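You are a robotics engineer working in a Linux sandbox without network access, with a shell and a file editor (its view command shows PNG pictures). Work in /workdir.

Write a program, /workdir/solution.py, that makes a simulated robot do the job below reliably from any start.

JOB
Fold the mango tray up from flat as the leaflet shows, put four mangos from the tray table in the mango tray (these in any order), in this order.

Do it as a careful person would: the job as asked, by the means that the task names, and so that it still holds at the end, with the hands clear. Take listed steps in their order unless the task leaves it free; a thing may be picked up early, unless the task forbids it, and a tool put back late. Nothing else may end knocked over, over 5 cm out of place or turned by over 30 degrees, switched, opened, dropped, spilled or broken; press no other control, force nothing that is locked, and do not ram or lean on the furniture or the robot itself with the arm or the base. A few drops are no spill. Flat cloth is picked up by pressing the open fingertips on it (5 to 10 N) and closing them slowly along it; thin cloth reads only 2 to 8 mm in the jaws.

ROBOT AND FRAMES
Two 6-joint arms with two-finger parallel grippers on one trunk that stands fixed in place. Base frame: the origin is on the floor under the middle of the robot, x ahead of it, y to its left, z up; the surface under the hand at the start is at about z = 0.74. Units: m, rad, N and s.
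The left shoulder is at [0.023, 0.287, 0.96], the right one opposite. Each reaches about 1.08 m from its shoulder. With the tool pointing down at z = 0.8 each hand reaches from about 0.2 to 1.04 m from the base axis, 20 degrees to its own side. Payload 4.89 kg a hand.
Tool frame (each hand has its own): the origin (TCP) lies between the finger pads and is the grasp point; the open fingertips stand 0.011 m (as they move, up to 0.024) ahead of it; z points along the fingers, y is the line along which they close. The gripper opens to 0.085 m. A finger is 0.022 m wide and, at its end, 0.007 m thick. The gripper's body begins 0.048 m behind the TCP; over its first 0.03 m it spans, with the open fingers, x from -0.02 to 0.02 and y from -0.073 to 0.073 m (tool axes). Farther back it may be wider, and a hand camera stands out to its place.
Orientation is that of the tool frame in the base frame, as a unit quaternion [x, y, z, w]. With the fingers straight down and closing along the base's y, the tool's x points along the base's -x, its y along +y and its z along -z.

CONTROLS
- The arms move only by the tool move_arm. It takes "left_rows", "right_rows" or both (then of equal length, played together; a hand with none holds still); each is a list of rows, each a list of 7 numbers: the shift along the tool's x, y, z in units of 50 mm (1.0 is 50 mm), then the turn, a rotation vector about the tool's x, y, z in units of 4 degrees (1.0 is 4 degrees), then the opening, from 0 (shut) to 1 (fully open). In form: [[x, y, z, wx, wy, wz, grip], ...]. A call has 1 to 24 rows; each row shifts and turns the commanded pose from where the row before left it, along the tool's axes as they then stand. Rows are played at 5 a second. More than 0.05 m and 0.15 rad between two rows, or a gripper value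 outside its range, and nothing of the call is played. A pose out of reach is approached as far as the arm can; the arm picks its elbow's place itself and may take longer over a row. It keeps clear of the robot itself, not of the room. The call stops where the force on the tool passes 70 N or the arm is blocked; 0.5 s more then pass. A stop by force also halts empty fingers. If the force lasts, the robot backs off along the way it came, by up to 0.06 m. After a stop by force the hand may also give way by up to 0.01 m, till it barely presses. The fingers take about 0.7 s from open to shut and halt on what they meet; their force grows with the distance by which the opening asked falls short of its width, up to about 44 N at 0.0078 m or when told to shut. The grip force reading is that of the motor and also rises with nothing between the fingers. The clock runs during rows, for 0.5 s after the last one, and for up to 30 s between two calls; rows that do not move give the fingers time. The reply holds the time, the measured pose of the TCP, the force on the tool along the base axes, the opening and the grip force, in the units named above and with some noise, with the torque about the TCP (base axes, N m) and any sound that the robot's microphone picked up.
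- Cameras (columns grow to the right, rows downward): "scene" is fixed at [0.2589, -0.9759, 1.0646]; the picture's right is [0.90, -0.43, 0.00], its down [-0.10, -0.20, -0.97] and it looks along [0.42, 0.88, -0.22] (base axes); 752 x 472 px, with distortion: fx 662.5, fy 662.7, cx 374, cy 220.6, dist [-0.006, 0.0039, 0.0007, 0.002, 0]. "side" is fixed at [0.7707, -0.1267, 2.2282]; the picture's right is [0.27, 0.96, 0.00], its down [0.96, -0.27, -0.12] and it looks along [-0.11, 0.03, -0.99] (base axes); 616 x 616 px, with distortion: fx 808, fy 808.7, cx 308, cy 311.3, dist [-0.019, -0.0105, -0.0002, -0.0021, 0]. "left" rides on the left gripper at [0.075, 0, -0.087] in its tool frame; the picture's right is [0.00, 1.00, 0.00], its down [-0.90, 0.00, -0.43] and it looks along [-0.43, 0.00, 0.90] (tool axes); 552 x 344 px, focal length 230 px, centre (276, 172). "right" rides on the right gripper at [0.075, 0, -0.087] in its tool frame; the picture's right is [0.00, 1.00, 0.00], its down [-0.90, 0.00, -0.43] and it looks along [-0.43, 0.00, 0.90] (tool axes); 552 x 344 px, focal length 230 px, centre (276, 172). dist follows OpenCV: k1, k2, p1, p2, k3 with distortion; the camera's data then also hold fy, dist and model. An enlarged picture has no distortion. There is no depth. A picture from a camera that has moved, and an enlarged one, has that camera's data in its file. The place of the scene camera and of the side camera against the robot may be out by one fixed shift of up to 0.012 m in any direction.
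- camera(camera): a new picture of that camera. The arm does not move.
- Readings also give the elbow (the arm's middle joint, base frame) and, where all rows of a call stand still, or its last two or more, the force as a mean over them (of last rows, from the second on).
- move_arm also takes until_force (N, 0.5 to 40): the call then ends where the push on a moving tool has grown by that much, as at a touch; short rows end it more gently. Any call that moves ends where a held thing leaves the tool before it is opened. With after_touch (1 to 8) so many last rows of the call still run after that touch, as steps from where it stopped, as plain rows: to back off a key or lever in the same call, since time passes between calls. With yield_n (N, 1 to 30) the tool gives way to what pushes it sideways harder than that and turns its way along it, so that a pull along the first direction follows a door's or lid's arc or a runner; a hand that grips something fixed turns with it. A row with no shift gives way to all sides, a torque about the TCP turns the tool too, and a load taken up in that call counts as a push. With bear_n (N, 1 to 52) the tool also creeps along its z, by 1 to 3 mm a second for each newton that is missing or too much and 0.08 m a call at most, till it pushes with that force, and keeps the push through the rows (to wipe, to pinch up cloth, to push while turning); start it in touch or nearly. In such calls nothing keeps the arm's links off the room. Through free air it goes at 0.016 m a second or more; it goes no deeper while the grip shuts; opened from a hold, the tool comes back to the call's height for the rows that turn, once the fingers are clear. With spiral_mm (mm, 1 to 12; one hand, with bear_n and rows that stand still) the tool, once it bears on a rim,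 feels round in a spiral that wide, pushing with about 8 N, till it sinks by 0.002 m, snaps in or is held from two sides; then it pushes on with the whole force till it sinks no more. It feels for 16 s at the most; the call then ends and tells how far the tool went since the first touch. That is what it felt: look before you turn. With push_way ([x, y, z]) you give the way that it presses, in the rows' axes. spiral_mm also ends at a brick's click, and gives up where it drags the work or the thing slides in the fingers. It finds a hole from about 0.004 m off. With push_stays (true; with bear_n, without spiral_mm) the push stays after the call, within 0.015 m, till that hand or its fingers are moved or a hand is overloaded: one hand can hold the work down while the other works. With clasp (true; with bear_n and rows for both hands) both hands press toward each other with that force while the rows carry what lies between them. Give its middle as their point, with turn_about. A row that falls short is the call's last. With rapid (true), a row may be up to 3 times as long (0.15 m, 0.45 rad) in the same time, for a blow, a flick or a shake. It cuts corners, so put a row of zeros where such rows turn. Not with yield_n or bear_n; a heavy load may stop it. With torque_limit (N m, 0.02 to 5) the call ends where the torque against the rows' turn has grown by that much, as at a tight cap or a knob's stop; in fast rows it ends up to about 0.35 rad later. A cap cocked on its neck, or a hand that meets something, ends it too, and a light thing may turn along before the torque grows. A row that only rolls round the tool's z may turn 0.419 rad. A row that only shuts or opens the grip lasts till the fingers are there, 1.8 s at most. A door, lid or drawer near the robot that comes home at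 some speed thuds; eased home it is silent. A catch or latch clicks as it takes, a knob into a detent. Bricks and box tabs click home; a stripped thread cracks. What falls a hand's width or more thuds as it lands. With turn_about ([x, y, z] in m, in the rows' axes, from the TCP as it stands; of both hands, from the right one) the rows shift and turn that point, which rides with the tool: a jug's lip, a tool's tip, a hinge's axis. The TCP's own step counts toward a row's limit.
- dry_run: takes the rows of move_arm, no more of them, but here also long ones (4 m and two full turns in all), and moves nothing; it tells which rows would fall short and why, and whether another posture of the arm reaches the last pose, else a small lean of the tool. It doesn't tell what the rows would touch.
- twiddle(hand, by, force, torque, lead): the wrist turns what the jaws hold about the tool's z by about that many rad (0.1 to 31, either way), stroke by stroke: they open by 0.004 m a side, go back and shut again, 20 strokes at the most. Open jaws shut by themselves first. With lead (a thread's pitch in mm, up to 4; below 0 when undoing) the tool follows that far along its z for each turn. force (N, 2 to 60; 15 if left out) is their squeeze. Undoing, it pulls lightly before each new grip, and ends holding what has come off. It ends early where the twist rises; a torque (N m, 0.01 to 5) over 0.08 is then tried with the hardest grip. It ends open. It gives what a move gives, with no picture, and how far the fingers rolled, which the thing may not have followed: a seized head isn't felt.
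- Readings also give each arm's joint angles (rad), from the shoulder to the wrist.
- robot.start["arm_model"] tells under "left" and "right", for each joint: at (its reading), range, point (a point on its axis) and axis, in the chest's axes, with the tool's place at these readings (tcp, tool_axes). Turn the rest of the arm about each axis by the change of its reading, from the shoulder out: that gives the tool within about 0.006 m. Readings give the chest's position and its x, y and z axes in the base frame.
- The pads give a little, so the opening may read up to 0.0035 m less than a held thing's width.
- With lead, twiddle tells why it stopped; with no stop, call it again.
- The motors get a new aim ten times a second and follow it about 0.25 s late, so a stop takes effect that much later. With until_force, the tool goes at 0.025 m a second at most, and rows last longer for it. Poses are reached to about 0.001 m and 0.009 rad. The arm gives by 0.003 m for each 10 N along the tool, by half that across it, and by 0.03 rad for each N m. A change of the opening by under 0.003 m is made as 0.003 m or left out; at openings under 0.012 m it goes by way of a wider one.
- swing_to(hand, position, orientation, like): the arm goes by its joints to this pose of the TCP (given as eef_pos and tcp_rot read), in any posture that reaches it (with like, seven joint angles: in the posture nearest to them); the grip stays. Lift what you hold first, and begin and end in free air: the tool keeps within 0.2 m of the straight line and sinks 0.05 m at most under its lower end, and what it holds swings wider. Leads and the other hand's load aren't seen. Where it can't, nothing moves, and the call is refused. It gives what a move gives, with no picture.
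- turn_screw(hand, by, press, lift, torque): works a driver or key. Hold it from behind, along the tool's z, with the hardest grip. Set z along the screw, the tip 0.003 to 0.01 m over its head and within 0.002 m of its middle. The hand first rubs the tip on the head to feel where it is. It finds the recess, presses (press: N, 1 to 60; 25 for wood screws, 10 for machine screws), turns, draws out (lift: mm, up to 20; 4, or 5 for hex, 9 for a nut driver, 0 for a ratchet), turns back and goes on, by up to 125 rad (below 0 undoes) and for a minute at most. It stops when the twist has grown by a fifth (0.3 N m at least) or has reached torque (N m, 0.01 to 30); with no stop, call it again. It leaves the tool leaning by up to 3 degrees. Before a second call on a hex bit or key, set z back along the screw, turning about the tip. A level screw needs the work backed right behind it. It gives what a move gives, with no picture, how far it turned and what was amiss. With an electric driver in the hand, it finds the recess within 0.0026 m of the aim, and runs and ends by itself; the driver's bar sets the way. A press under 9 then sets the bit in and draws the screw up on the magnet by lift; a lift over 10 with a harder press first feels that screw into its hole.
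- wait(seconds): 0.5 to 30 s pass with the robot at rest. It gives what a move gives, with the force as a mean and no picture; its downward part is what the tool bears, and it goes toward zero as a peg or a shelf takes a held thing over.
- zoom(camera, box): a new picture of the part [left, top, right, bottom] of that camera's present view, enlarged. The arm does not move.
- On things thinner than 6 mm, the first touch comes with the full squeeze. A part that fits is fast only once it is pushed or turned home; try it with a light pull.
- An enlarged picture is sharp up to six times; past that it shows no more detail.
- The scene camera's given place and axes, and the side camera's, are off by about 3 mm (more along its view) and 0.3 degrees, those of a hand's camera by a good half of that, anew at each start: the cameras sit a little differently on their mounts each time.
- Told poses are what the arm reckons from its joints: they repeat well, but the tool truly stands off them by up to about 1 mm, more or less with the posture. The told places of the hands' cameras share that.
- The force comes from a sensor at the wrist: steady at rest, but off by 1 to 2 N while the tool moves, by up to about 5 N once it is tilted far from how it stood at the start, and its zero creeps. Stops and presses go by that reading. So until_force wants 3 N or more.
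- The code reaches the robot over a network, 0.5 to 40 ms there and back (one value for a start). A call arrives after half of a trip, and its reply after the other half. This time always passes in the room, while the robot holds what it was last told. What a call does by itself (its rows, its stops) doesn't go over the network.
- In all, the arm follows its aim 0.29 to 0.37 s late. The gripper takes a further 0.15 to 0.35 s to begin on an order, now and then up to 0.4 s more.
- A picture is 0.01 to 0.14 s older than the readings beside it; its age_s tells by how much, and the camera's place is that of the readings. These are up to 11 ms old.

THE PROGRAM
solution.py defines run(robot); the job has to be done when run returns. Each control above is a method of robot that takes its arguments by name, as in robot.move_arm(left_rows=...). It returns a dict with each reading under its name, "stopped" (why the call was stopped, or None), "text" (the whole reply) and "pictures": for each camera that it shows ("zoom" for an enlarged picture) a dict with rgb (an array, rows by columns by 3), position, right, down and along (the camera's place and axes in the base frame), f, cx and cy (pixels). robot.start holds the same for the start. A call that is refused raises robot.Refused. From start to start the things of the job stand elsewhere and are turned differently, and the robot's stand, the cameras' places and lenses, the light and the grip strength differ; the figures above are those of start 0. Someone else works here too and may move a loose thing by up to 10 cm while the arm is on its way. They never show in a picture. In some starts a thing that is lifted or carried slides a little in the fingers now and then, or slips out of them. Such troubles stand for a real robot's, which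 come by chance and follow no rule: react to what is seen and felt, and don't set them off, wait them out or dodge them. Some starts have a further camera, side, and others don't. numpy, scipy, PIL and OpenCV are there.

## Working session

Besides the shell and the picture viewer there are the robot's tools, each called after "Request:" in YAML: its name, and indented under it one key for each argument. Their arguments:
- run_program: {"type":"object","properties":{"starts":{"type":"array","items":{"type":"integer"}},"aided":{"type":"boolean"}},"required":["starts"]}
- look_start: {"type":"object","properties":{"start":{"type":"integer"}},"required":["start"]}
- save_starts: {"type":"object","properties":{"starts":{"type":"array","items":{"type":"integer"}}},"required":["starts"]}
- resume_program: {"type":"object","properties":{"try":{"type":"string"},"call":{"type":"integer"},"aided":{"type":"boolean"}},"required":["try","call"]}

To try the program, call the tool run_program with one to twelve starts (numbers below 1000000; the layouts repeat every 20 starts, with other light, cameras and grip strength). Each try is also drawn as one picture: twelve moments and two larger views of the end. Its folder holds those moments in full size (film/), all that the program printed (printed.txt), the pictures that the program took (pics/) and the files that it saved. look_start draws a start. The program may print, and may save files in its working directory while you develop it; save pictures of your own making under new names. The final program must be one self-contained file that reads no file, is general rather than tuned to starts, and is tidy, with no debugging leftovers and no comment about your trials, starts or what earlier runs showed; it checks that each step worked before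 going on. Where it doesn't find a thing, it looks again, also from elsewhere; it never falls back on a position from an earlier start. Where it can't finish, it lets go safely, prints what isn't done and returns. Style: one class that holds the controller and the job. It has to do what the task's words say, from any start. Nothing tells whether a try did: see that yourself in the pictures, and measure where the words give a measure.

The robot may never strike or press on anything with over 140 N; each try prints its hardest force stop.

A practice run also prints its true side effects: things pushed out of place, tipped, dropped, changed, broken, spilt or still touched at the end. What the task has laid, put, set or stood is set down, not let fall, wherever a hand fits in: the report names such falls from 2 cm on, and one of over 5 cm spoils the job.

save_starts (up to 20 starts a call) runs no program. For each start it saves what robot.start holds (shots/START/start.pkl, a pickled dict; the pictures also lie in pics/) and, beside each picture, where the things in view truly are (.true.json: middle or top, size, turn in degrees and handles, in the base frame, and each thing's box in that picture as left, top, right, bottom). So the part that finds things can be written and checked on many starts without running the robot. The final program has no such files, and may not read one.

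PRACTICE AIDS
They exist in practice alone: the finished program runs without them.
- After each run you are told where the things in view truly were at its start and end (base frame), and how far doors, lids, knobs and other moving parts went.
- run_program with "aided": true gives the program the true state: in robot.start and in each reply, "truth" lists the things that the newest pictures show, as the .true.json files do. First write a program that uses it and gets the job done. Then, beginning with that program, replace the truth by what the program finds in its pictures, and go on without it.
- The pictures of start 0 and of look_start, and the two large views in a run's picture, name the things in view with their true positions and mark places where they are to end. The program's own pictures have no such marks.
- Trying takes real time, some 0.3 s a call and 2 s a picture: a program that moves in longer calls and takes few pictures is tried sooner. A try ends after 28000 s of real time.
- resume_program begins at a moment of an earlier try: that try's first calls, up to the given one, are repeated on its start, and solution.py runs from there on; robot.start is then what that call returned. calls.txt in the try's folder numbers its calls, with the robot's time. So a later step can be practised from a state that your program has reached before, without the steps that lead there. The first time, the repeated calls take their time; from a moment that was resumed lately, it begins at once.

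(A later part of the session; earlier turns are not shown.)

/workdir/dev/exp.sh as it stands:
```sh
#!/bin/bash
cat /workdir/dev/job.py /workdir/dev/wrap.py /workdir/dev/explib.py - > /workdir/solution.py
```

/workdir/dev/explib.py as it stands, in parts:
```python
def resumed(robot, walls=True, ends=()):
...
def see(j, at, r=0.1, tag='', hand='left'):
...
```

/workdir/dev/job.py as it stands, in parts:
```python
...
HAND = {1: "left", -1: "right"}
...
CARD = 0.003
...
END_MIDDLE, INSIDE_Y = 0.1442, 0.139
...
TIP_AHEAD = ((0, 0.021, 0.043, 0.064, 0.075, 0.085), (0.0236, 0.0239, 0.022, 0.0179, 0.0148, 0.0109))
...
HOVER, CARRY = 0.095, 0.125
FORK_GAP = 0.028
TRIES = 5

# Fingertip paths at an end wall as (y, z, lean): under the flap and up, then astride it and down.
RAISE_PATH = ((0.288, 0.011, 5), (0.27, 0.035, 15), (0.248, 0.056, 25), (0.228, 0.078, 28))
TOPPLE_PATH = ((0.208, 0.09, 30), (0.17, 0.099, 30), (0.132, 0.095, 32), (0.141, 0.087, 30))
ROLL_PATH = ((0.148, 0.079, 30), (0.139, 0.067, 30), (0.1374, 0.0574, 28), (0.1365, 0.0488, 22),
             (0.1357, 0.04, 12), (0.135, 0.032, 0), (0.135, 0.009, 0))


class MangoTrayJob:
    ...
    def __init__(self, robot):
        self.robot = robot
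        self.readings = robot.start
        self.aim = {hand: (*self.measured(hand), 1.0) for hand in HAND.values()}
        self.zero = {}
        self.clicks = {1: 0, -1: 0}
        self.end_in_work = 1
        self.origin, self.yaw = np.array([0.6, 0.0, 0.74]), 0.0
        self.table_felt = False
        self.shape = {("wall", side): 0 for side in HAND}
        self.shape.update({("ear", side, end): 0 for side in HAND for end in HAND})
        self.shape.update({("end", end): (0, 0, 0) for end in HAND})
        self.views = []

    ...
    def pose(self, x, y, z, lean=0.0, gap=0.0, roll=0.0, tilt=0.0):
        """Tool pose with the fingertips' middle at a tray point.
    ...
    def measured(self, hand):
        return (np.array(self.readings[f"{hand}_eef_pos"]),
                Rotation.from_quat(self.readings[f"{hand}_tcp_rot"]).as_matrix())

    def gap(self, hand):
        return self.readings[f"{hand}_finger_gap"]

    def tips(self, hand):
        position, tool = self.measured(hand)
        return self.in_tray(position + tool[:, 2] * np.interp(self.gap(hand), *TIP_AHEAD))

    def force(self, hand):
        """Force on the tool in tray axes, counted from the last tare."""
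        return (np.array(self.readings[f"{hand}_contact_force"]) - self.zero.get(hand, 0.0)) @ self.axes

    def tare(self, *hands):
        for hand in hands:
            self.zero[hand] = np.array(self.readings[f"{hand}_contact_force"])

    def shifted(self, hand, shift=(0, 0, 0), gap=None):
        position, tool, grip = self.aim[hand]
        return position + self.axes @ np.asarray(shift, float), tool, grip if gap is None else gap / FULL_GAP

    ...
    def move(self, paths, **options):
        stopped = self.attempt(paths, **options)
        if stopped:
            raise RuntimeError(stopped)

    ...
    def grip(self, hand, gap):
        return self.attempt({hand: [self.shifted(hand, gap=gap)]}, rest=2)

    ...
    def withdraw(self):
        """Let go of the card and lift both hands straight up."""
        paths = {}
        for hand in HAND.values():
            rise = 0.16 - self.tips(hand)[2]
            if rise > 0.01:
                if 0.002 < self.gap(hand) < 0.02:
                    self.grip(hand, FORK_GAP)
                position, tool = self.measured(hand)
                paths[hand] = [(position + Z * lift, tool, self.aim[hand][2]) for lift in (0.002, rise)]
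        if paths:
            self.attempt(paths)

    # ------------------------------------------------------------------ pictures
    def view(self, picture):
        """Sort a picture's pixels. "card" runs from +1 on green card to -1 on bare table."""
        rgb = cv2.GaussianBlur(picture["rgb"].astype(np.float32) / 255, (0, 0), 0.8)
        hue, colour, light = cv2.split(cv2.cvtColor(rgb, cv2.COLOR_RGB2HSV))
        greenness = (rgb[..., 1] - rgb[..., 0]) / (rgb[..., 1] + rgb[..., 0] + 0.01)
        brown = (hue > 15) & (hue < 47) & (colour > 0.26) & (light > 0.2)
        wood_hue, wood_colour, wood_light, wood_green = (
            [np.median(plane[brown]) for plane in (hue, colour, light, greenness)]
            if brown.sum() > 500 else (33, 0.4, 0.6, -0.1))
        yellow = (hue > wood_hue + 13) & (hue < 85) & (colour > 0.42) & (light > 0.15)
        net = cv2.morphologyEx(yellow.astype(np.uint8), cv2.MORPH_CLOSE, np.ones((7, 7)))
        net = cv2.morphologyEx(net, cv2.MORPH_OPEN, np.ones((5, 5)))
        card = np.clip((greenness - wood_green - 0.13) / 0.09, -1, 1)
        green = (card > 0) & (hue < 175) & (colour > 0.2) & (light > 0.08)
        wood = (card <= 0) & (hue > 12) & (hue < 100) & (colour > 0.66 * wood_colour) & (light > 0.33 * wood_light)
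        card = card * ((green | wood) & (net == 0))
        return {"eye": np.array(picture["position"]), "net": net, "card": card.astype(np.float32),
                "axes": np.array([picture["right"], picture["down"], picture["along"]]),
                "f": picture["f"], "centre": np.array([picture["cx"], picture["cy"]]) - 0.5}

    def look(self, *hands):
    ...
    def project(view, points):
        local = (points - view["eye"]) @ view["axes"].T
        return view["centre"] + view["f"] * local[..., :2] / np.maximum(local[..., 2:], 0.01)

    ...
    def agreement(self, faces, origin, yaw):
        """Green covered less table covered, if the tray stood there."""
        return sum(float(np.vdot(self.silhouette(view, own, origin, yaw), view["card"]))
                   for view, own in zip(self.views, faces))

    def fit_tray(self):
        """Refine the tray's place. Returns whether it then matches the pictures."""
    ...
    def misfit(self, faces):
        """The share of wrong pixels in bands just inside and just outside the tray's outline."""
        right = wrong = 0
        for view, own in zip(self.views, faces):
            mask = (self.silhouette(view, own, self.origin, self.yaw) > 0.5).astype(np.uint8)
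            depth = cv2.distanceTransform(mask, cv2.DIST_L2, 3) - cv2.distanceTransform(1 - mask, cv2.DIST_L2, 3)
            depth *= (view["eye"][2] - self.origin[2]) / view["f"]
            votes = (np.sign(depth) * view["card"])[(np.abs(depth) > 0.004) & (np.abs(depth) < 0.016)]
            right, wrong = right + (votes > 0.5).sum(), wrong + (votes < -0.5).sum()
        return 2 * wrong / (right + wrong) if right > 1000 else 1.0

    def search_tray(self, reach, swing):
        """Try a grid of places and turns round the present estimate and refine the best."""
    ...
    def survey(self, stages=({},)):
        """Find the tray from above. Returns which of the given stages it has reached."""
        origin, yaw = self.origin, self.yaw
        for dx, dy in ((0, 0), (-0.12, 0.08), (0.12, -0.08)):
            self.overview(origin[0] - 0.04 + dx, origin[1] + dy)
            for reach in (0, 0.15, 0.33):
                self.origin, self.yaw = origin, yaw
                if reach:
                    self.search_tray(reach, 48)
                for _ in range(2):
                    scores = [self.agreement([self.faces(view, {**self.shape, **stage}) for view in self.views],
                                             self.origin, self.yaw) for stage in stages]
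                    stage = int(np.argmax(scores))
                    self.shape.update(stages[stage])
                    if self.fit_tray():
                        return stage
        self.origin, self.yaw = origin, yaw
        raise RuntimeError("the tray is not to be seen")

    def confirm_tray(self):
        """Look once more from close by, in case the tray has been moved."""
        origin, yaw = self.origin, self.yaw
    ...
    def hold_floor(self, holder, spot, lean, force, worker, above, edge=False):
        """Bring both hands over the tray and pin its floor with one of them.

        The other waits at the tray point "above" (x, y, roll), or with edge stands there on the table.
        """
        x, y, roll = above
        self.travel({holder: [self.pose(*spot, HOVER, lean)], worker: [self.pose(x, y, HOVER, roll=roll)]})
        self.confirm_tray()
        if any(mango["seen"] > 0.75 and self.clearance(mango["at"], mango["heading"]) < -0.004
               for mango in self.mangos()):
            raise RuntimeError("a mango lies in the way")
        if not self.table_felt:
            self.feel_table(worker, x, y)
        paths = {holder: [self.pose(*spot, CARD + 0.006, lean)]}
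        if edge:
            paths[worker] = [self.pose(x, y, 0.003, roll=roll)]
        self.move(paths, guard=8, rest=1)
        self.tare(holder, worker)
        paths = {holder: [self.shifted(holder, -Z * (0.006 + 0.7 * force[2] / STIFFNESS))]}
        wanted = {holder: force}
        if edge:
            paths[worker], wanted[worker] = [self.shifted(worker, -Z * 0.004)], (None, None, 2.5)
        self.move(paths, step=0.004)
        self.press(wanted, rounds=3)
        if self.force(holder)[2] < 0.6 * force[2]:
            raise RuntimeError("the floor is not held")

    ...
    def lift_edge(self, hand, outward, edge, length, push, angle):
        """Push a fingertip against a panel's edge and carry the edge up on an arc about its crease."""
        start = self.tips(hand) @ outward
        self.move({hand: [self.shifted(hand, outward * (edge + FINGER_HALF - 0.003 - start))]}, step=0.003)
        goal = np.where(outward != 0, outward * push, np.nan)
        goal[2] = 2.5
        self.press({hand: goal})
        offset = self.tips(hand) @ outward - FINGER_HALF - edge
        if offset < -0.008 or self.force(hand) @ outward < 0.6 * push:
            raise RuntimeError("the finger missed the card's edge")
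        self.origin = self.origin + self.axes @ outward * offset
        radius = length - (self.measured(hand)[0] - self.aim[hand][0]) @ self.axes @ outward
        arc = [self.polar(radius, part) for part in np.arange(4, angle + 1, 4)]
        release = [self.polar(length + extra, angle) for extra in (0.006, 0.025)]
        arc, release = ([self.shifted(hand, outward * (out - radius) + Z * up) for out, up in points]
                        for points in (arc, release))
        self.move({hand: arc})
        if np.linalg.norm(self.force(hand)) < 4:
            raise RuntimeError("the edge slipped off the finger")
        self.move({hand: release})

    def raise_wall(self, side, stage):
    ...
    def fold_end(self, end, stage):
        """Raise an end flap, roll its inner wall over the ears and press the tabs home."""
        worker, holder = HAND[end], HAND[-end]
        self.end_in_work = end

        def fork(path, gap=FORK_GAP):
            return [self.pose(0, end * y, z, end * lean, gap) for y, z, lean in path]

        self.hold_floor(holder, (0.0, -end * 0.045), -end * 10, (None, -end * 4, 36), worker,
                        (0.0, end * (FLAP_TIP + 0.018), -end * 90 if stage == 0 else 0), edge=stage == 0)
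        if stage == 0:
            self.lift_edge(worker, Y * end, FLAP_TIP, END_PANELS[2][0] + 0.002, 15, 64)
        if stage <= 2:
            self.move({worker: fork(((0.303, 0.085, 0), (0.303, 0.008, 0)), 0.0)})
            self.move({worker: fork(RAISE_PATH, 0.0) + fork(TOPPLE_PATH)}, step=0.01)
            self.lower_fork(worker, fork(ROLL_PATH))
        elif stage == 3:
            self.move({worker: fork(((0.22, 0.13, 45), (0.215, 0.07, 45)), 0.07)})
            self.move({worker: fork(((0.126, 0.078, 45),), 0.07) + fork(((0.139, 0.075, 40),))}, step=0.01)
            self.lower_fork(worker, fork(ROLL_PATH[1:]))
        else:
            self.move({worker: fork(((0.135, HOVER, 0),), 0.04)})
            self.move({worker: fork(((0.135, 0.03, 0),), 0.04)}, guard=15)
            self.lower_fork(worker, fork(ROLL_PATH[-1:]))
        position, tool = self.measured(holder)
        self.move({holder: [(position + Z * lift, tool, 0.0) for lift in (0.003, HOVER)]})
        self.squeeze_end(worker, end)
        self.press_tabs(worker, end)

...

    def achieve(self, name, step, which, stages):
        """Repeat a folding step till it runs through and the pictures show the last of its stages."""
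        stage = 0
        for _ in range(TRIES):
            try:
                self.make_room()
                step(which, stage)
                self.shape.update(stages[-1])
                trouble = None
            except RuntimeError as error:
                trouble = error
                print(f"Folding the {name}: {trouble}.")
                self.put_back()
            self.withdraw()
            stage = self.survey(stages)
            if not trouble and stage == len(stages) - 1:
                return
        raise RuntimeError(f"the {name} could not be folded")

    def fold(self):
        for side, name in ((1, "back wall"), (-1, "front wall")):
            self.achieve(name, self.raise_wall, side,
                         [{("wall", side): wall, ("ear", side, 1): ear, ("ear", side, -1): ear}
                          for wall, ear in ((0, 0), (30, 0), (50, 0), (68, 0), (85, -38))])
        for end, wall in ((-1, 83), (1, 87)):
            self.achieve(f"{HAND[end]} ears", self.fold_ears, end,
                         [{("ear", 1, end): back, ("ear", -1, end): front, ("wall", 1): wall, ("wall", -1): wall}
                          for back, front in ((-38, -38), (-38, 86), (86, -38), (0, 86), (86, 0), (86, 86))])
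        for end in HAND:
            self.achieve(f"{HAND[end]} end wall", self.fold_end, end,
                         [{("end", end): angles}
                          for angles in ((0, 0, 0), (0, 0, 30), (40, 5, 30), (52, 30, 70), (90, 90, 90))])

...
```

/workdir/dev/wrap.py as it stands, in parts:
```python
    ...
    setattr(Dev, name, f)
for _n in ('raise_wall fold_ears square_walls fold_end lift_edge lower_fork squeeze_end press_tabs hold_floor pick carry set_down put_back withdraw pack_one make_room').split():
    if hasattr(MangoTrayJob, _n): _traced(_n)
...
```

```bash
cd /workdir && python3 - <<'E'
s=open('dev/job.py').read()
def rep(a,b,n=1):
    global s
    assert s.count(a)==n,(s.count(a),a)
    s=s.replace(a,b)
rep('''# Fingertip paths at an end wall as (y, z, lean): under the flap and up, then astride it and down.
RAISE_PATH = ((0.288, 0.011, 5), (0.27, 0.035, 15), (0.248, 0.056, 25), (0.228, 0.078, 28))
TOPPLE_PATH = ((0.208, 0.09, 30), (0.17, 0.099, 30), (0.132, 0.095, 32), (0.141, 0.087, 30))
ROLL_PATH = ((0.148, 0.079, 30), (0.139, 0.067, 30), (0.1374, 0.0574, 28), (0.1365, 0.0488, 22),
             (0.1357, 0.04, 12), (0.135, 0.032, 0), (0.135, 0.009, 0))
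''','''# Fingertip paths at an end wall as (y, z, lean). The flap is raised and let sink back. Then one
# finger pushes it up again close to its creases, so that both of them bend, and the jaws
# go down astride it.
RAISE_PATH = ((0.288, 0.011, 5), (0.27, 0.035, 15), (0.248, 0.056, 25), (0.228, 0.078, 28))
TOPPLE_PATH = ((0.208, 0.09, 30), (0.17, 0.099, 30), (0.135, 0.096, 30))
RETREAT_PATH = ((0.18, 0.105, 30), (0.225, 0.094, 32), (0.268, 0.07, 35))
CREASE_PATH = ((0.262, 0.051, 35), (0.232, 0.052, 35), (0.22, 0.06, 33), (0.2026, 0.071, 30),
               (0.181, 0.0777, 30), (0.162, 0.08, 30), (0.148, 0.08, 30))
ROLL_PATH = ((0.139, 0.068, 30), (0.1374, 0.0574, 28), (0.1365, 0.0488, 22), (0.1357, 0.04, 12), (0.135, 0.032, 0))
PALM_TILT = 24
''')
rep('''        self.end_in_work = 1
''','''        self.end_in_work = 1
        self.holder = None
''')
rep('''        """Let go of the card and lift both hands straight up."""
        paths = {}
        for hand in HAND.values():
            rise = 0.16 - self.tips(hand)[2]
            if rise > 0.01:
                if 0.002 < self.gap(hand) < 0.02:
                    self.grip(hand, FORK_GAP)
                position, tool = self.measured(hand)
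                paths[hand] = [(position + Z * lift, tool, self.aim[hand][2]) for lift in (0.002, rise)]
        if paths:
            self.attempt(paths)
''','''        """Let go of the card and lift the hands straight up, last the one that pins the floor."""
        for hand in sorted(HAND.values(), key=lambda hand: hand == self.holder):
            if 0.002 < self.gap(hand) < 0.02:
                self.grip(hand, FORK_GAP)
            self.lift(hand, 0.15)
        self.holder = None

    def lift(self, hand, height):
        position, tool = self.measured(hand)
        rise = height - self.tips(hand)[2]
        if rise > 0.01:
            self.attempt({hand: [(position + Z * part, tool, self.aim[hand][2]) for part in (0.003, rise)]})
''')
rep('''        card = card * ((green | wood) & (net == 0))
        return {"eye": np.array(picture["position"]), "net": net, "card": card.astype(np.float32),
                "axes": np.array([picture["right"], picture["down"], picture["along"]]),
                "f": picture["f"], "centre": np.array([picture["cx"], picture["cy"]]) - 0.5}
''','''        card = (card * ((green | wood) & (net == 0))).astype(np.float32)
        view = {"eye": np.array(picture["position"]), "net": net, "card": card,
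                "axes": np.array([picture["right"], picture["down"], picture["along"]]),
                "f": picture["f"], "centre": np.array([picture["cx"], picture["cy"]]) - 0.5}
        for finger in self.fingers():
            if np.all((finger - view["eye"]) @ view["axes"][2] > 0.02):
                cv2.fillConvexPoly(card, cv2.convexHull(np.rint(self.project(view, finger)).astype(np.int32)), 0)
        return view

    def fingers(self):
        """The corners of a box round each finger pad."""
        for hand in HAND.values():
            position, tool = self.measured(hand)
            half, ahead = self.gap(hand) / 2, np.interp(self.gap(hand), *TIP_AHEAD)
            for side in HAND:
                yield position + np.array([(x, side * y, z) for x in (-0.013, 0.013) for y in (half - 0.002, half + 0.01)
                                           for z in (ahead + 0.002, ahead - 0.045)]) @ tool.T
''')
rep('''            depth *= (view["eye"][2] - self.origin[2]) / view["f"]
            votes = (np.sign(depth) * view["card"])[(np.abs(depth) > 0.004) & (np.abs(depth) < 0.016)]
''','''            height = view["eye"][2] - self.origin[2]
            beyond = np.abs(depth) * height / view["f"] - (0.003 + 0.01 * height)
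            votes = (np.sign(depth) * view["card"])[(beyond > 0) & (beyond < 0.012)]
''')
rep('''                self.origin, self.yaw = origin, yaw
                if reach:
                    self.search_tray(reach, 48)
                for _ in range(2):
                    scores = [self.agreement([self.faces(view, {**self.shape, **stage}) for view in self.views],
                                             self.origin, self.yaw) for stage in stages]
                    stage = int(np.argmax(scores))
                    self.shape.update(stages[stage])
                    if self.fit_tray():
                        return stage
''','''                self.origin, self.yaw = origin, yaw
                if reach:
                    self.search_tray(reach, 48)
                start, fits = (self.origin, self.yaw), []
                for stage, angles in enumerate(stages):
                    self.origin, self.yaw = start
                    self.shape.update(angles)
                    if self.fit_tray():
                        faces = [self.faces(view, self.shape) for view in self.views]
                        fits.append((self.agreement(faces, self.origin, self.yaw), stage, self.origin, self.yaw))
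                if fits:
                    _, stage, self.origin, self.yaw = max(fits)
                    self.shape.update(stages[stage])
                    return stage
''')
rep('''        self.move({hand: arc})
        if np.linalg.norm(self.force(hand)) < 4:
            raise RuntimeError("the edge slipped off the finger")
        self.move({hand: release})
''','''        self.move({hand: arc + release})
''')
rep('''        self.move(paths, guard=8, rest=1)
        self.tare(holder, worker)
''','''        self.move(paths, guard=8, rest=1)
        self.holder = holder
        self.tare(holder, worker)
''')
a=s.index('        if stage <= 2:\n'); b=s.index('    def achieve(')
s=s[:a]+'''        if stage <= 1:
            self.move({worker: fork(((0.303, 0.085, 0), (0.303, 0.008, 0)), 0.0)})
            self.move({worker: fork(RAISE_PATH, 0.0) + fork(TOPPLE_PATH)}, step=0.012)
            self.move({worker: fork(RETREAT_PATH)})
        elif stage == 2:
            self.move({worker: fork(RETREAT_PATH[-1:])})
        if stage <= 2:
            self.move({worker: fork(CREASE_PATH)}, step=0.012)
            path = fork(ROLL_PATH)
        elif stage == 3:
            self.move({worker: fork(((0.22, 0.13, 45), (0.215, 0.07, 45)), 0.07)})
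            self.move({worker: fork(((0.126, 0.078, 45),), 0.07) + fork(((0.139, 0.075, 40),))}, step=0.01)
            path = fork(ROLL_PATH)
        else:
            self.move({worker: fork(((0.14, HOVER, 0),), 0.04)})
            self.move({worker: fork(((0.14, 0.032, 0),), 0.04)}, guard=15)
            path = []
        self.lower_fork(worker, path + [self.pose(-0.025, end * 0.135, z, gap=FORK_GAP, tilt=PALM_TILT)
                                        for z in (0.028, 0.014)])
        self.lift(holder, HOVER)
        try:
            self.lock_end(worker, end)
        except RuntimeError:
            self.attempt({holder: [self.pose(0.0, -end * 0.045, CARD, -end * 10)]}, guard=8)
            raise

    def lower_fork(self, hand, path):
        """Run down a path with the card sliding through the jaws, which the robot may take for a loss."""
        for _ in range(TRIES):
            stopped = self.attempt({hand: path}, step=0.008)
            if not stopped:
                return
            if "left the tool" not in stopped:
                break
            height = self.measured(hand)[0][2]
            path = [pose for pose in path[:-1] if pose[0][2] < height] + path[-1:]
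        raise RuntimeError(stopped)

    def lock_end(self, hand, end):
        """Pinch the end wall shut, which walks the tabs to their slots, and press its top with the palm."""
        low = self.aim[hand]
        for _ in range(TRIES):
            self.grip(hand, 0.0)
            self.attempt({hand: [self.shifted(hand)]}, rest=1)
            thickness = self.gap(hand)
            if thickness < 2.4 * CARD:
                raise RuntimeError("the end wall is not between the jaws")
            if thickness > 0.0115:
                self.attempt({hand: [low]}, rest=2)
                continue
            self.grip(hand, 0.013)
            for _ in range(10):
                self.attempt({hand: [self.shifted(hand, -Z * 0.004)]})
                if self.force(hand)[2] > 26:
                    break
            if self.clicks[end] >= 2:
                self.origin = self.origin + self.axes @ Y * (self.tips(hand)[1] - end * END_MIDDLE)
                self.attempt({hand: [low]}, rest=2)
                return
        raise RuntimeError("the tabs did not click home")

'''+s[b:]
rep('((0, 0), (30, 0), (50, 0), (68, 0), (85, -38))','((0, 0), (20, 0), (36, 0), (52, 0), (68, 0), (85, -38))')
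rep('((0, 0, 0), (0, 0, 30), (40, 5, 30), (52, 30, 70), (90, 90, 90))','((0, 0, 0), (0, 0, 28), (40, 2, 28), (48, 35, 55), (90, 90, 90))')
open('dev/job.py','w').write(s)
E
sed -i 's/lower_fork squeeze_end press_tabs/lower_fork lock_end/' dev/wrap.py
dev/exp.sh <<'E'
def run(robot):
    j = resumed(robot); w = 'left'; end = 1; j.holder = 'right'
    j.aim['right'] = (j.aim['right'][0] - 0.013 * Z, *j.aim['right'][1:])
    j.tare(w)
    j.hold_floor = lambda *a, **k: None
    att = j.attempt
    def attempt(paths, **k):
        if 'left' in paths and len(paths['left']) > 4:
            for p in paths['left']:
                r = att({'left': [p]}, **k); see(j, (0, 0.16, 0.06), 0.13)
                if r: return r
            return
        r = att(paths, **k); see(j, (0, 0.15, 0.06), 0.1, '.'); return r
    j.attempt = attempt
    j.fold_end(1, 1)
    j.attempt = att
    j.withdraw()
    print(j.survey([{("end", end): angles} for angles in ((0, 0, 0), (0, 0, 28), (40, 2, 28), (48, 35, 55), (90, 90, 90))]))
E
```

```text
(no output)
```

Request:
resume_program:
  try: "022_start16"
  call: 118
  aided: true

```text
start 16: the program ran to its end; ended at 258 s after 84 calls; force stops 0; side effects: none; picture: runs/028_start16/film.png
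truly, at the start (base frame, m): mango tray middle [0.587, -0.048, 0.741], turned -85.0 degrees; mango middle [0.525, 0.259, 0.765], turned -5.0 degrees; mango tray inside top [0.591, -0.048, 0.743], turned -85.0 degrees; mango middle [0.729, -0.432, 0.765], turned -42.0 degrees; mango middle [0.751, 0.351, 0.765], turned 21.0 degrees; mango middle [0.522, -0.429, 0.765], turned -21.0 degrees; mango tray left inner wall middle [0.565, 0.209, 0.741], turned to 0.0 degrees (shut 90.0, open 0.0); mango tray left wall top middle [0.568, 0.172, 0.741], turned to 0.0 degrees (shut 90.0, open 0.0); mango tray left back ear middle [0.681, 0.14, 0.741], turned to 0.0 degrees (shut 90.0, open 0.0); mango tray left outer wall middle [0.572, 0.134, 0.741], turned to 0.0 degrees (shut 90.0, open 0.0); mango tray right inner wall middle [0.61, -0.305, 0.741], turned to 0.0 degrees (shut 90.0, open 0.0); mango tray left front ear middle [0.463, 0.122, 0.741], turned to 0.0 degrees (shut 90.0, open 0.0); mango tray right wall top middle [0.607, -0.268, 0.741], turned to 0.0 degrees (shut 90.0, open 0.0); mango tray right front ear middle [0.494, -0.237, 0.741], turned to 0.0 degrees (shut 90.0, open 0.0); mango tray right outer wall middle [0.603, -0.231, 0.741], turned to 0.0 degrees (shut 90.0, open 0.0); mango tray back wall middle [0.698, -0.039, 0.741], turned to 0.0 degrees (shut 90.0, open 0.0)
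truly, at the end (base frame, m): mango tray middle [0.591, -0.058, 0.742], turned -85.0 degrees; mango middle [0.486, 0.327, 0.765], turned -6.0 degrees; mango tray inside top [0.595, -0.057, 0.743], turned -85.0 degrees; mango middle [0.729, -0.432, 0.765], turned -42.0 degrees; mango middle [0.751, 0.351, 0.765], turned 21.0 degrees; mango middle [0.522, -0.429, 0.765], turned -21.0 degrees; mango tray left wall top middle [0.578, 0.087, 0.81], turned to 93.5 degrees (shut 90.0, open 0.0); mango tray right front ear middle [0.561, -0.21, 0.776], turned to 83.6 degrees (shut 90.0, open 0.0); mango tray left outer wall middle [0.578, 0.09, 0.776], turned to 89.6 degrees (shut 90.0, open 0.0); mango tray left front ear middle [0.535, 0.083, 0.776], turned to 89.6 degrees (shut 90.0, open 0.0); mango tray left inner wall middle [0.578, 0.083, 0.776], turned to 85.8 degrees (shut 90.0, open 0.0); mango tray left back ear middle [0.621, 0.091, 0.776], turned to 89.6 degrees (shut 90.0, open 0.0); mango tray right back ear middle [0.646, -0.201, 0.776], turned to 85.6 degrees (shut 90.0, open 0.0); mango tray right outer wall middle [0.606, -0.24, 0.741], turned to -0.0 degrees (shut 90.0, open 0.0); mango tray right wall top middle [0.61, -0.278, 0.742], turned to 0.5 degrees (shut 90.0, open 0.0); mango tray right inner wall middle [0.613, -0.315, 0.742], turned to 0.5 degrees (shut 90.0, open 0.0)
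truly, parts that move: mango tray left inner wall turns from 90 (shut) to 0 (open) degrees: 0 at the start, 0 to 110.1 on the way, 85.8 at the end; mango tray left wall top turns from 90 (shut) to 0 (open) degrees: 0 at the start, -0.1 to 98.3 on the way, 93.5 at the end; mango tray left back ear turns from 90 (shut) to 0 (open) degrees: 0 at the start, 0 to 100.3 on the way, 89.6 at the end; mango tray left outer wall turns from 90 (shut) to 0 (open) degrees: 0 at the start, 0 to 91.3 on the way, 89.6 at the end; mango tray right inner wall turns from 90 (shut) to 0 (open) degrees: 0 at the start, 0 to 0.5 on the way, 0.5 at the end; mango tray left front ear turns from 90 (shut) to 0 (open) degrees: 0 at the start, 0 to 99.6 on the way, 89.6 at the end; mango tray right wall top turns from 90 (shut) to 0 (open) degrees: 0 at the start, 0 to 0.5 on the way, 0.5 at the end; mango tray right front ear turns from 90 (shut) to 0 (open) degrees: 0 at the start, 0 to 84.4 on the way, 83.6 at the end
. liw=27 low=0 lwt=-0 [  0. 303.   8.] [-0. -0.  0.] g0.0 0
 liw=35 low=-0 lwt=2 [  1. 289.  12.] [-0.  4.  1.] g0.0 0
 liw=41 low=7 lwt=5 [  1. 270.  35.] [ 0.  1. -1.] g0.0 0
 liw=46 low=15 lwt=8 [  1. 248.  56.] [-1.  2. -1.] g0.0 0
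 liw=47 low=28 lwt=8 [  0. 228.  78.] [ 1.  2. -1.] g0.0 0
 liw=49 low=46 lwt=9 [  0. 208.  90.] [ 1.  2. -1.] g27.6 0
 liw=49 low=67 lwt=9 [  1. 170.  99.] [0. 2. 0.] g27.6 0
 liw=47 low=87 lwt=8 [  0. 135.  96.] [1. 2. 1.] g27.9 0
. liw=28 low=39 lwt=1 [ -0. 267.  70.] [-0.  1. -0.] g27.9 0
 liw=28 low=39 lwt=1 [  0. 263.  51.] [ 0.  1. -0.] g27.9 0
 liw=37 low=37 lwt=4 [  1. 232.  52.] [0. 2. 1.] g27.9 0
 liw=32 low=49 lwt=3 [  0. 220.  60.] [-0.  1. -0.] g27.9 0
 liw=32 low=61 lwt=3 [  0. 203.  71.] [ 1.  2. -0.] g27.9 0
 liw=32 low=75 lwt=3 [  0. 182.  77.] [-1.  2. -0.] g27.9 0
 liw=32 low=87 lwt=3 [  1. 162.  80.] [1. 2. 0.] g27.6 0
 liw=39 low=91 lwt=8 [  0. 149.  80.] [1. 3. 2.] g28.8 0
 liw=60 low=91 lwt=24 [  1. 139.  72.] [-3.  3. 10.] g30.4 0
 liw=59 low=91 lwt=54 [  1. 137.  63.] [-0.  2. 13.] g30.4 0
 liw=58 low=89 lwt=75 [  1. 136.  50.] [0. 1. 5.] g28.8 0
 liw=60 low=89 lwt=84 [  1. 136.  42.] [1. 2. 4.] g29.1 0
 liw=61 low=89 lwt=91 [  1. 135.  33.] [1. 2. 3.] g29.1 0
 liw=61 low=90 lwt=96 [-23. 135.  27.] [1. 2. 2.] g29.1 0
. liw=62 low=90 lwt=98 [-23. 135.  18.] [ 1.  3. 10.] g30.1 0
. liw=62 low=90 lwt=98 [-24. 135.  17.] [2. 3. 9.] g30.1 0
. liw=72 low=90 lwt=91 [-24. 135.  17.] [1. 3. 8.] g26.7 0
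. liw=72 low=90 lwt=91 [-24. 135.  17.] [1. 3. 8.] g26.7 0
. liw=97 low=89 lwt=75 [-25. 135.  17.] [ 0.  0. -1.] g27.9 0
. liw=110 low=90 lwt=70 [-25. 135.  17.] [ 0. -0. -1.] g9.3 0
. liw=110 low=90 lwt=70 [-25. 135.  17.] [0. 0. 0.] g9.3 0
. liw=109 low=90 lwt=70 [-25. 135.  17.] [ 0.  0. -1.] g13.3 0
. liw=109 low=90 lwt=70 [-24. 135.  12.] [-1.  2.  7.] g13.3 0
. liw=110 low=90 lwt=69 [-23. 135.  11.] [-4.  3. 15.] g13.3 0
. liw=110 low=90 lwt=69 [-22. 135.  11.] [-5.  3. 24.] g13.3 0
. liw=109 low=90 lwt=69 [-22. 134.  10.] [-8.  3. 34.] g13.3 0
. liw=110 low=90 lwt=69 [-21. 135.  10.] [-7.  5. 31.] g10.9 0
. liw=110 low=90 lwt=69 [-21. 135.  10.] [-7.  6. 33.] g10.5 0
. liw=86 low=90 lwt=94 [-21. 134.   8.] [-6.  1. 27.] g13.3 2
. liw=86 low=90 lwt=94 [-20. 133.   8.] [-7.  2. 38.] g13.3 2
. liw=86 low=90 lwt=94 [-25. 146.  14.] [ 0.  0. -1.] g28.5 2
4
```

```bash
cd /workdir && grep -v "^  look\|^  fit" runs/028_start16/log.txt | tail -32 | cut -c1-220; grep "^  fit" runs/028_start16/log.txt
```

```text
  #32 t222 move_ n2 L[  0 149  80] F[1 3 2] g28.8/0 r[  0 -44   1] F[-6 -4 35] g0.0/15 
lower_fork #33 t222 left
  #34 t223 move_ n2 L[  1 139  72] F[-3  3 10] g30.4/3 r[  0 -44   1] F[-6 -3 34] g0.0/15 
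  #36 t224 move_ n2 L[  1 137  63] F[ 0  2 13] g30.4/4 r[  0 -44   1] F[-6 -4 35] g0.0/15 
  #38 t225 move_ n2 L[  1 136  50] F[0 1 5] g28.8/2 r[  0 -44   1] F[-6 -3 34] g0.0/15 
  #40 t226 move_ n2 L[  1 136  42] F[1 2 4] g29.1/2 r[  0 -44   1] F[-5 -3 35] g0.0/15 
  #42 t227 move_ n2 L[  1 135  33] F[1 2 3] g29.1/3 r[  0 -44   1] F[-5 -3 35] g0.0/16 
  #44 t229 move_ n3 L[-23 135  27] F[1 2 2] g29.1/2 r[  0 -44   2] F[-1  0  2] g0.0/14 STOP stopped in row 3 (left hand): the held thing left the tool; the commanded pose is now the 
  #46 t230 move_ n2 L[-23 135  18] F[ 1  3 10] g30.1/5 r[  0 -44   2] F[ 0 -1  2] g0.0/14 
  #48 t232 move_ n3 l[-24 135  17] F[2 3 9] g30.1/4 R[  0 -44  94] F[0 0 0] g0.0/14 
lock_end #49 t232 left 1
  #50 t234 move_ n3 L[-24 135  17] F[1 3 8] g26.7/23 r[  0 -44  94] F[1 0 0] g0.0/14 
  #52 t235 move_ n2 L[-24 135  17] F[1 3 8] g26.7/22 r[  0 -44  94] F[ 0  0 -1] g0.0/14 
  #54 t237 move_ n3 L[-25 135  17] F[ 0  0 -1] g27.9/0 r[  0 -44  94] F[ 0  0 -1] g0.0/14 
  #56 t239 move_ n3 L[-25 135  17] F[ 0  0 -1] g9.3/25 r[  0 -44  94] F[ 0  1 -1] g0.0/14 
  #58 t240 move_ n2 L[-25 135  17] F[0 0 0] g9.3/25 r[  0 -44  94] F[0 0 0] g0.0/14 
  #60 t242 move_ n3 L[-25 135  17] F[ 0  0 -1] g13.3/0 r[  0 -44  94] F[ 0  0 -1] g0.0/14 
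  #62 t243 move_ n1 L[-24 135  12] F[-1  2  7] g13.3/0 r[  0 -44  94] F[ 0  1 -1] g0.0/14 
  #64 t244 move_ n1 L[-23 135  11] F[-4  3 15] g13.3/0 r[  0 -44  94] F[ 0  0 -1] g0.0/14 
  #66 t245 move_ n1 L[-22 135  11] F[-5  3 24] g13.3/0 r[  0 -44  94] F[ 1  0 -1] g0.0/14 
  #68 t246 move_ n1 L[-22 134  10] F[-8  3 34] g13.3/0 r[  0 -44  94] F[0 1 0] g0.0/14 
  #70 t248 move_ n3 L[-21 135  10] F[-7  5 31] g10.9/25 r[  0 -44  94] F[0 0 0] g0.0/14 
  #72 t249 move_ n2 L[-21 135  10] F[-7  6 33] g10.5/25 r[  0 -44  94] F[0 0 0] g0.0/14 
  #74 t251 move_ n3 L[-21 134   8] F[-6  1 27] g13.3/0 r[  0 -44  94] F[1 0 0] g0.0/14  heard: click, click
  #76 t252 move_ n1 L[-20 133   8] F[-7  2 38] g13.3/0 r[  0 -44  94] F[0 0 0] g0.0/15 
  #78 t253 move_ n3 L[-25 146  14] F[ 0  0 -1] g28.5/0 r[  0 -33  94] F[0 0 0] g0.0/14 
withdraw #79 t253
  #80 t255 move_ n4 L[-25 146 150] F[ 0  0 -1] g28.5/0 r[  0 -33  94] F[0 0 0] g0.0/14 
  #81 t256 move_ n3 l[-25 146 150] F[ 0  0 -2] g28.5/0 R[  1 -34 149] F[ 0  0 -1] g0.0/14 
  #82 t258 move_ n6 L[-23 203 296] F[0 0 0] g0.0/18 R[ -57 -196  296] F[0 0 0] g0.0/14 
SURVEY #84 t258 stage 4 lbe=90 lfe=90 liw=86 low=90 lwt=94 m[ -97 -364   25]@-25 m[ 109 -381   25]@-46 m[-84 393  25]@-10 m[182 399  25]@17 rbe=86 rfe=84 riw=0 row=-0 rwt=0 tray[-4  2  2] yaw1.2 tilt0
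   mangos [ -92 -369]@-29 s1.01 c42 [-83 394]@-8 s0.98 c141 [ 112 -387]@-49 s0.91 c42 [191 405]@19 s0.95 c147
  fit False misfit 0.274 origin [596.4 -62.3 740. ] yaw 3.4
  fit False misfit 0.263 origin [596.2 -60.8 740. ] yaw 3.5
  fit False misfit 0.228 origin [595.3 -62.2 740. ] yaw 4.0
  fit True misfit 0.195 origin [595.9 -95.5 740. ] yaw 4.4
  fit True misfit 0.086 origin [595.4 -59.3 740. ] yaw 3.8
```

```bash
cd /workdir && python3 - <<'E'
s=open('dev/job.py').read()
def rep(a,b,n=1):
    global s
    assert s.count(a)==n,(s.count(a),a)
    s=s.replace(a,b)
rep('''        self.lower_fork(worker, path + [self.pose(-0.025, end * 0.135, z, gap=FORK_GAP, tilt=PALM_TILT)
                                        for z in (0.028, 0.014)])
''','''        self.lower_fork(worker, path + [self.pose(-0.025, end * y, z, gap=gap, tilt=PALM_TILT)
                                        for y, z, gap in ((0.135, 0.026, FORK_GAP), (0.133, 0.014, 0.032))])
''')
a=s.index('        low = self.aim[hand]\n'); b=s.index('    def achieve(')
s=s[:a]+'''        loose = self.aim[hand] = (*self.measured(hand), self.aim[hand][2])
        for _ in range(2 * TRIES):
            self.grip(hand, 0.0)
            if self.gap(hand) > 0.0115:
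                self.attempt({hand: [self.shifted(hand)]}, rest=2)
            if self.gap(hand) < 2.4 * CARD:
                raise RuntimeError("the end wall is not between the jaws")
            if self.gap(hand) > 0.0115:
                self.attempt({hand: [loose]}, rest=2)
                continue
            self.bear_down(hand, 20)
            self.grip(hand, 0.013)
            self.bear_down(hand, 20)
            if self.clicks[end] >= 2:
                self.origin = self.origin + self.axes @ Y * (self.tips(hand)[1] - end * END_MIDDLE)
                self.attempt({hand: [loose]}, rest=2)
                return
        raise RuntimeError("the tabs did not click home")

    def bear_down(self, hand, force):
        for _ in range(8):
            if self.force(hand)[2] > force:
                return
            self.attempt({hand: [self.shifted(hand, -Z * 0.0035)]})

'''+s[b:]
open('dev/job.py','w').write(s)
E
cat dev/job.py dev/wrap.py > solution.py
```

```text
(no output)
```

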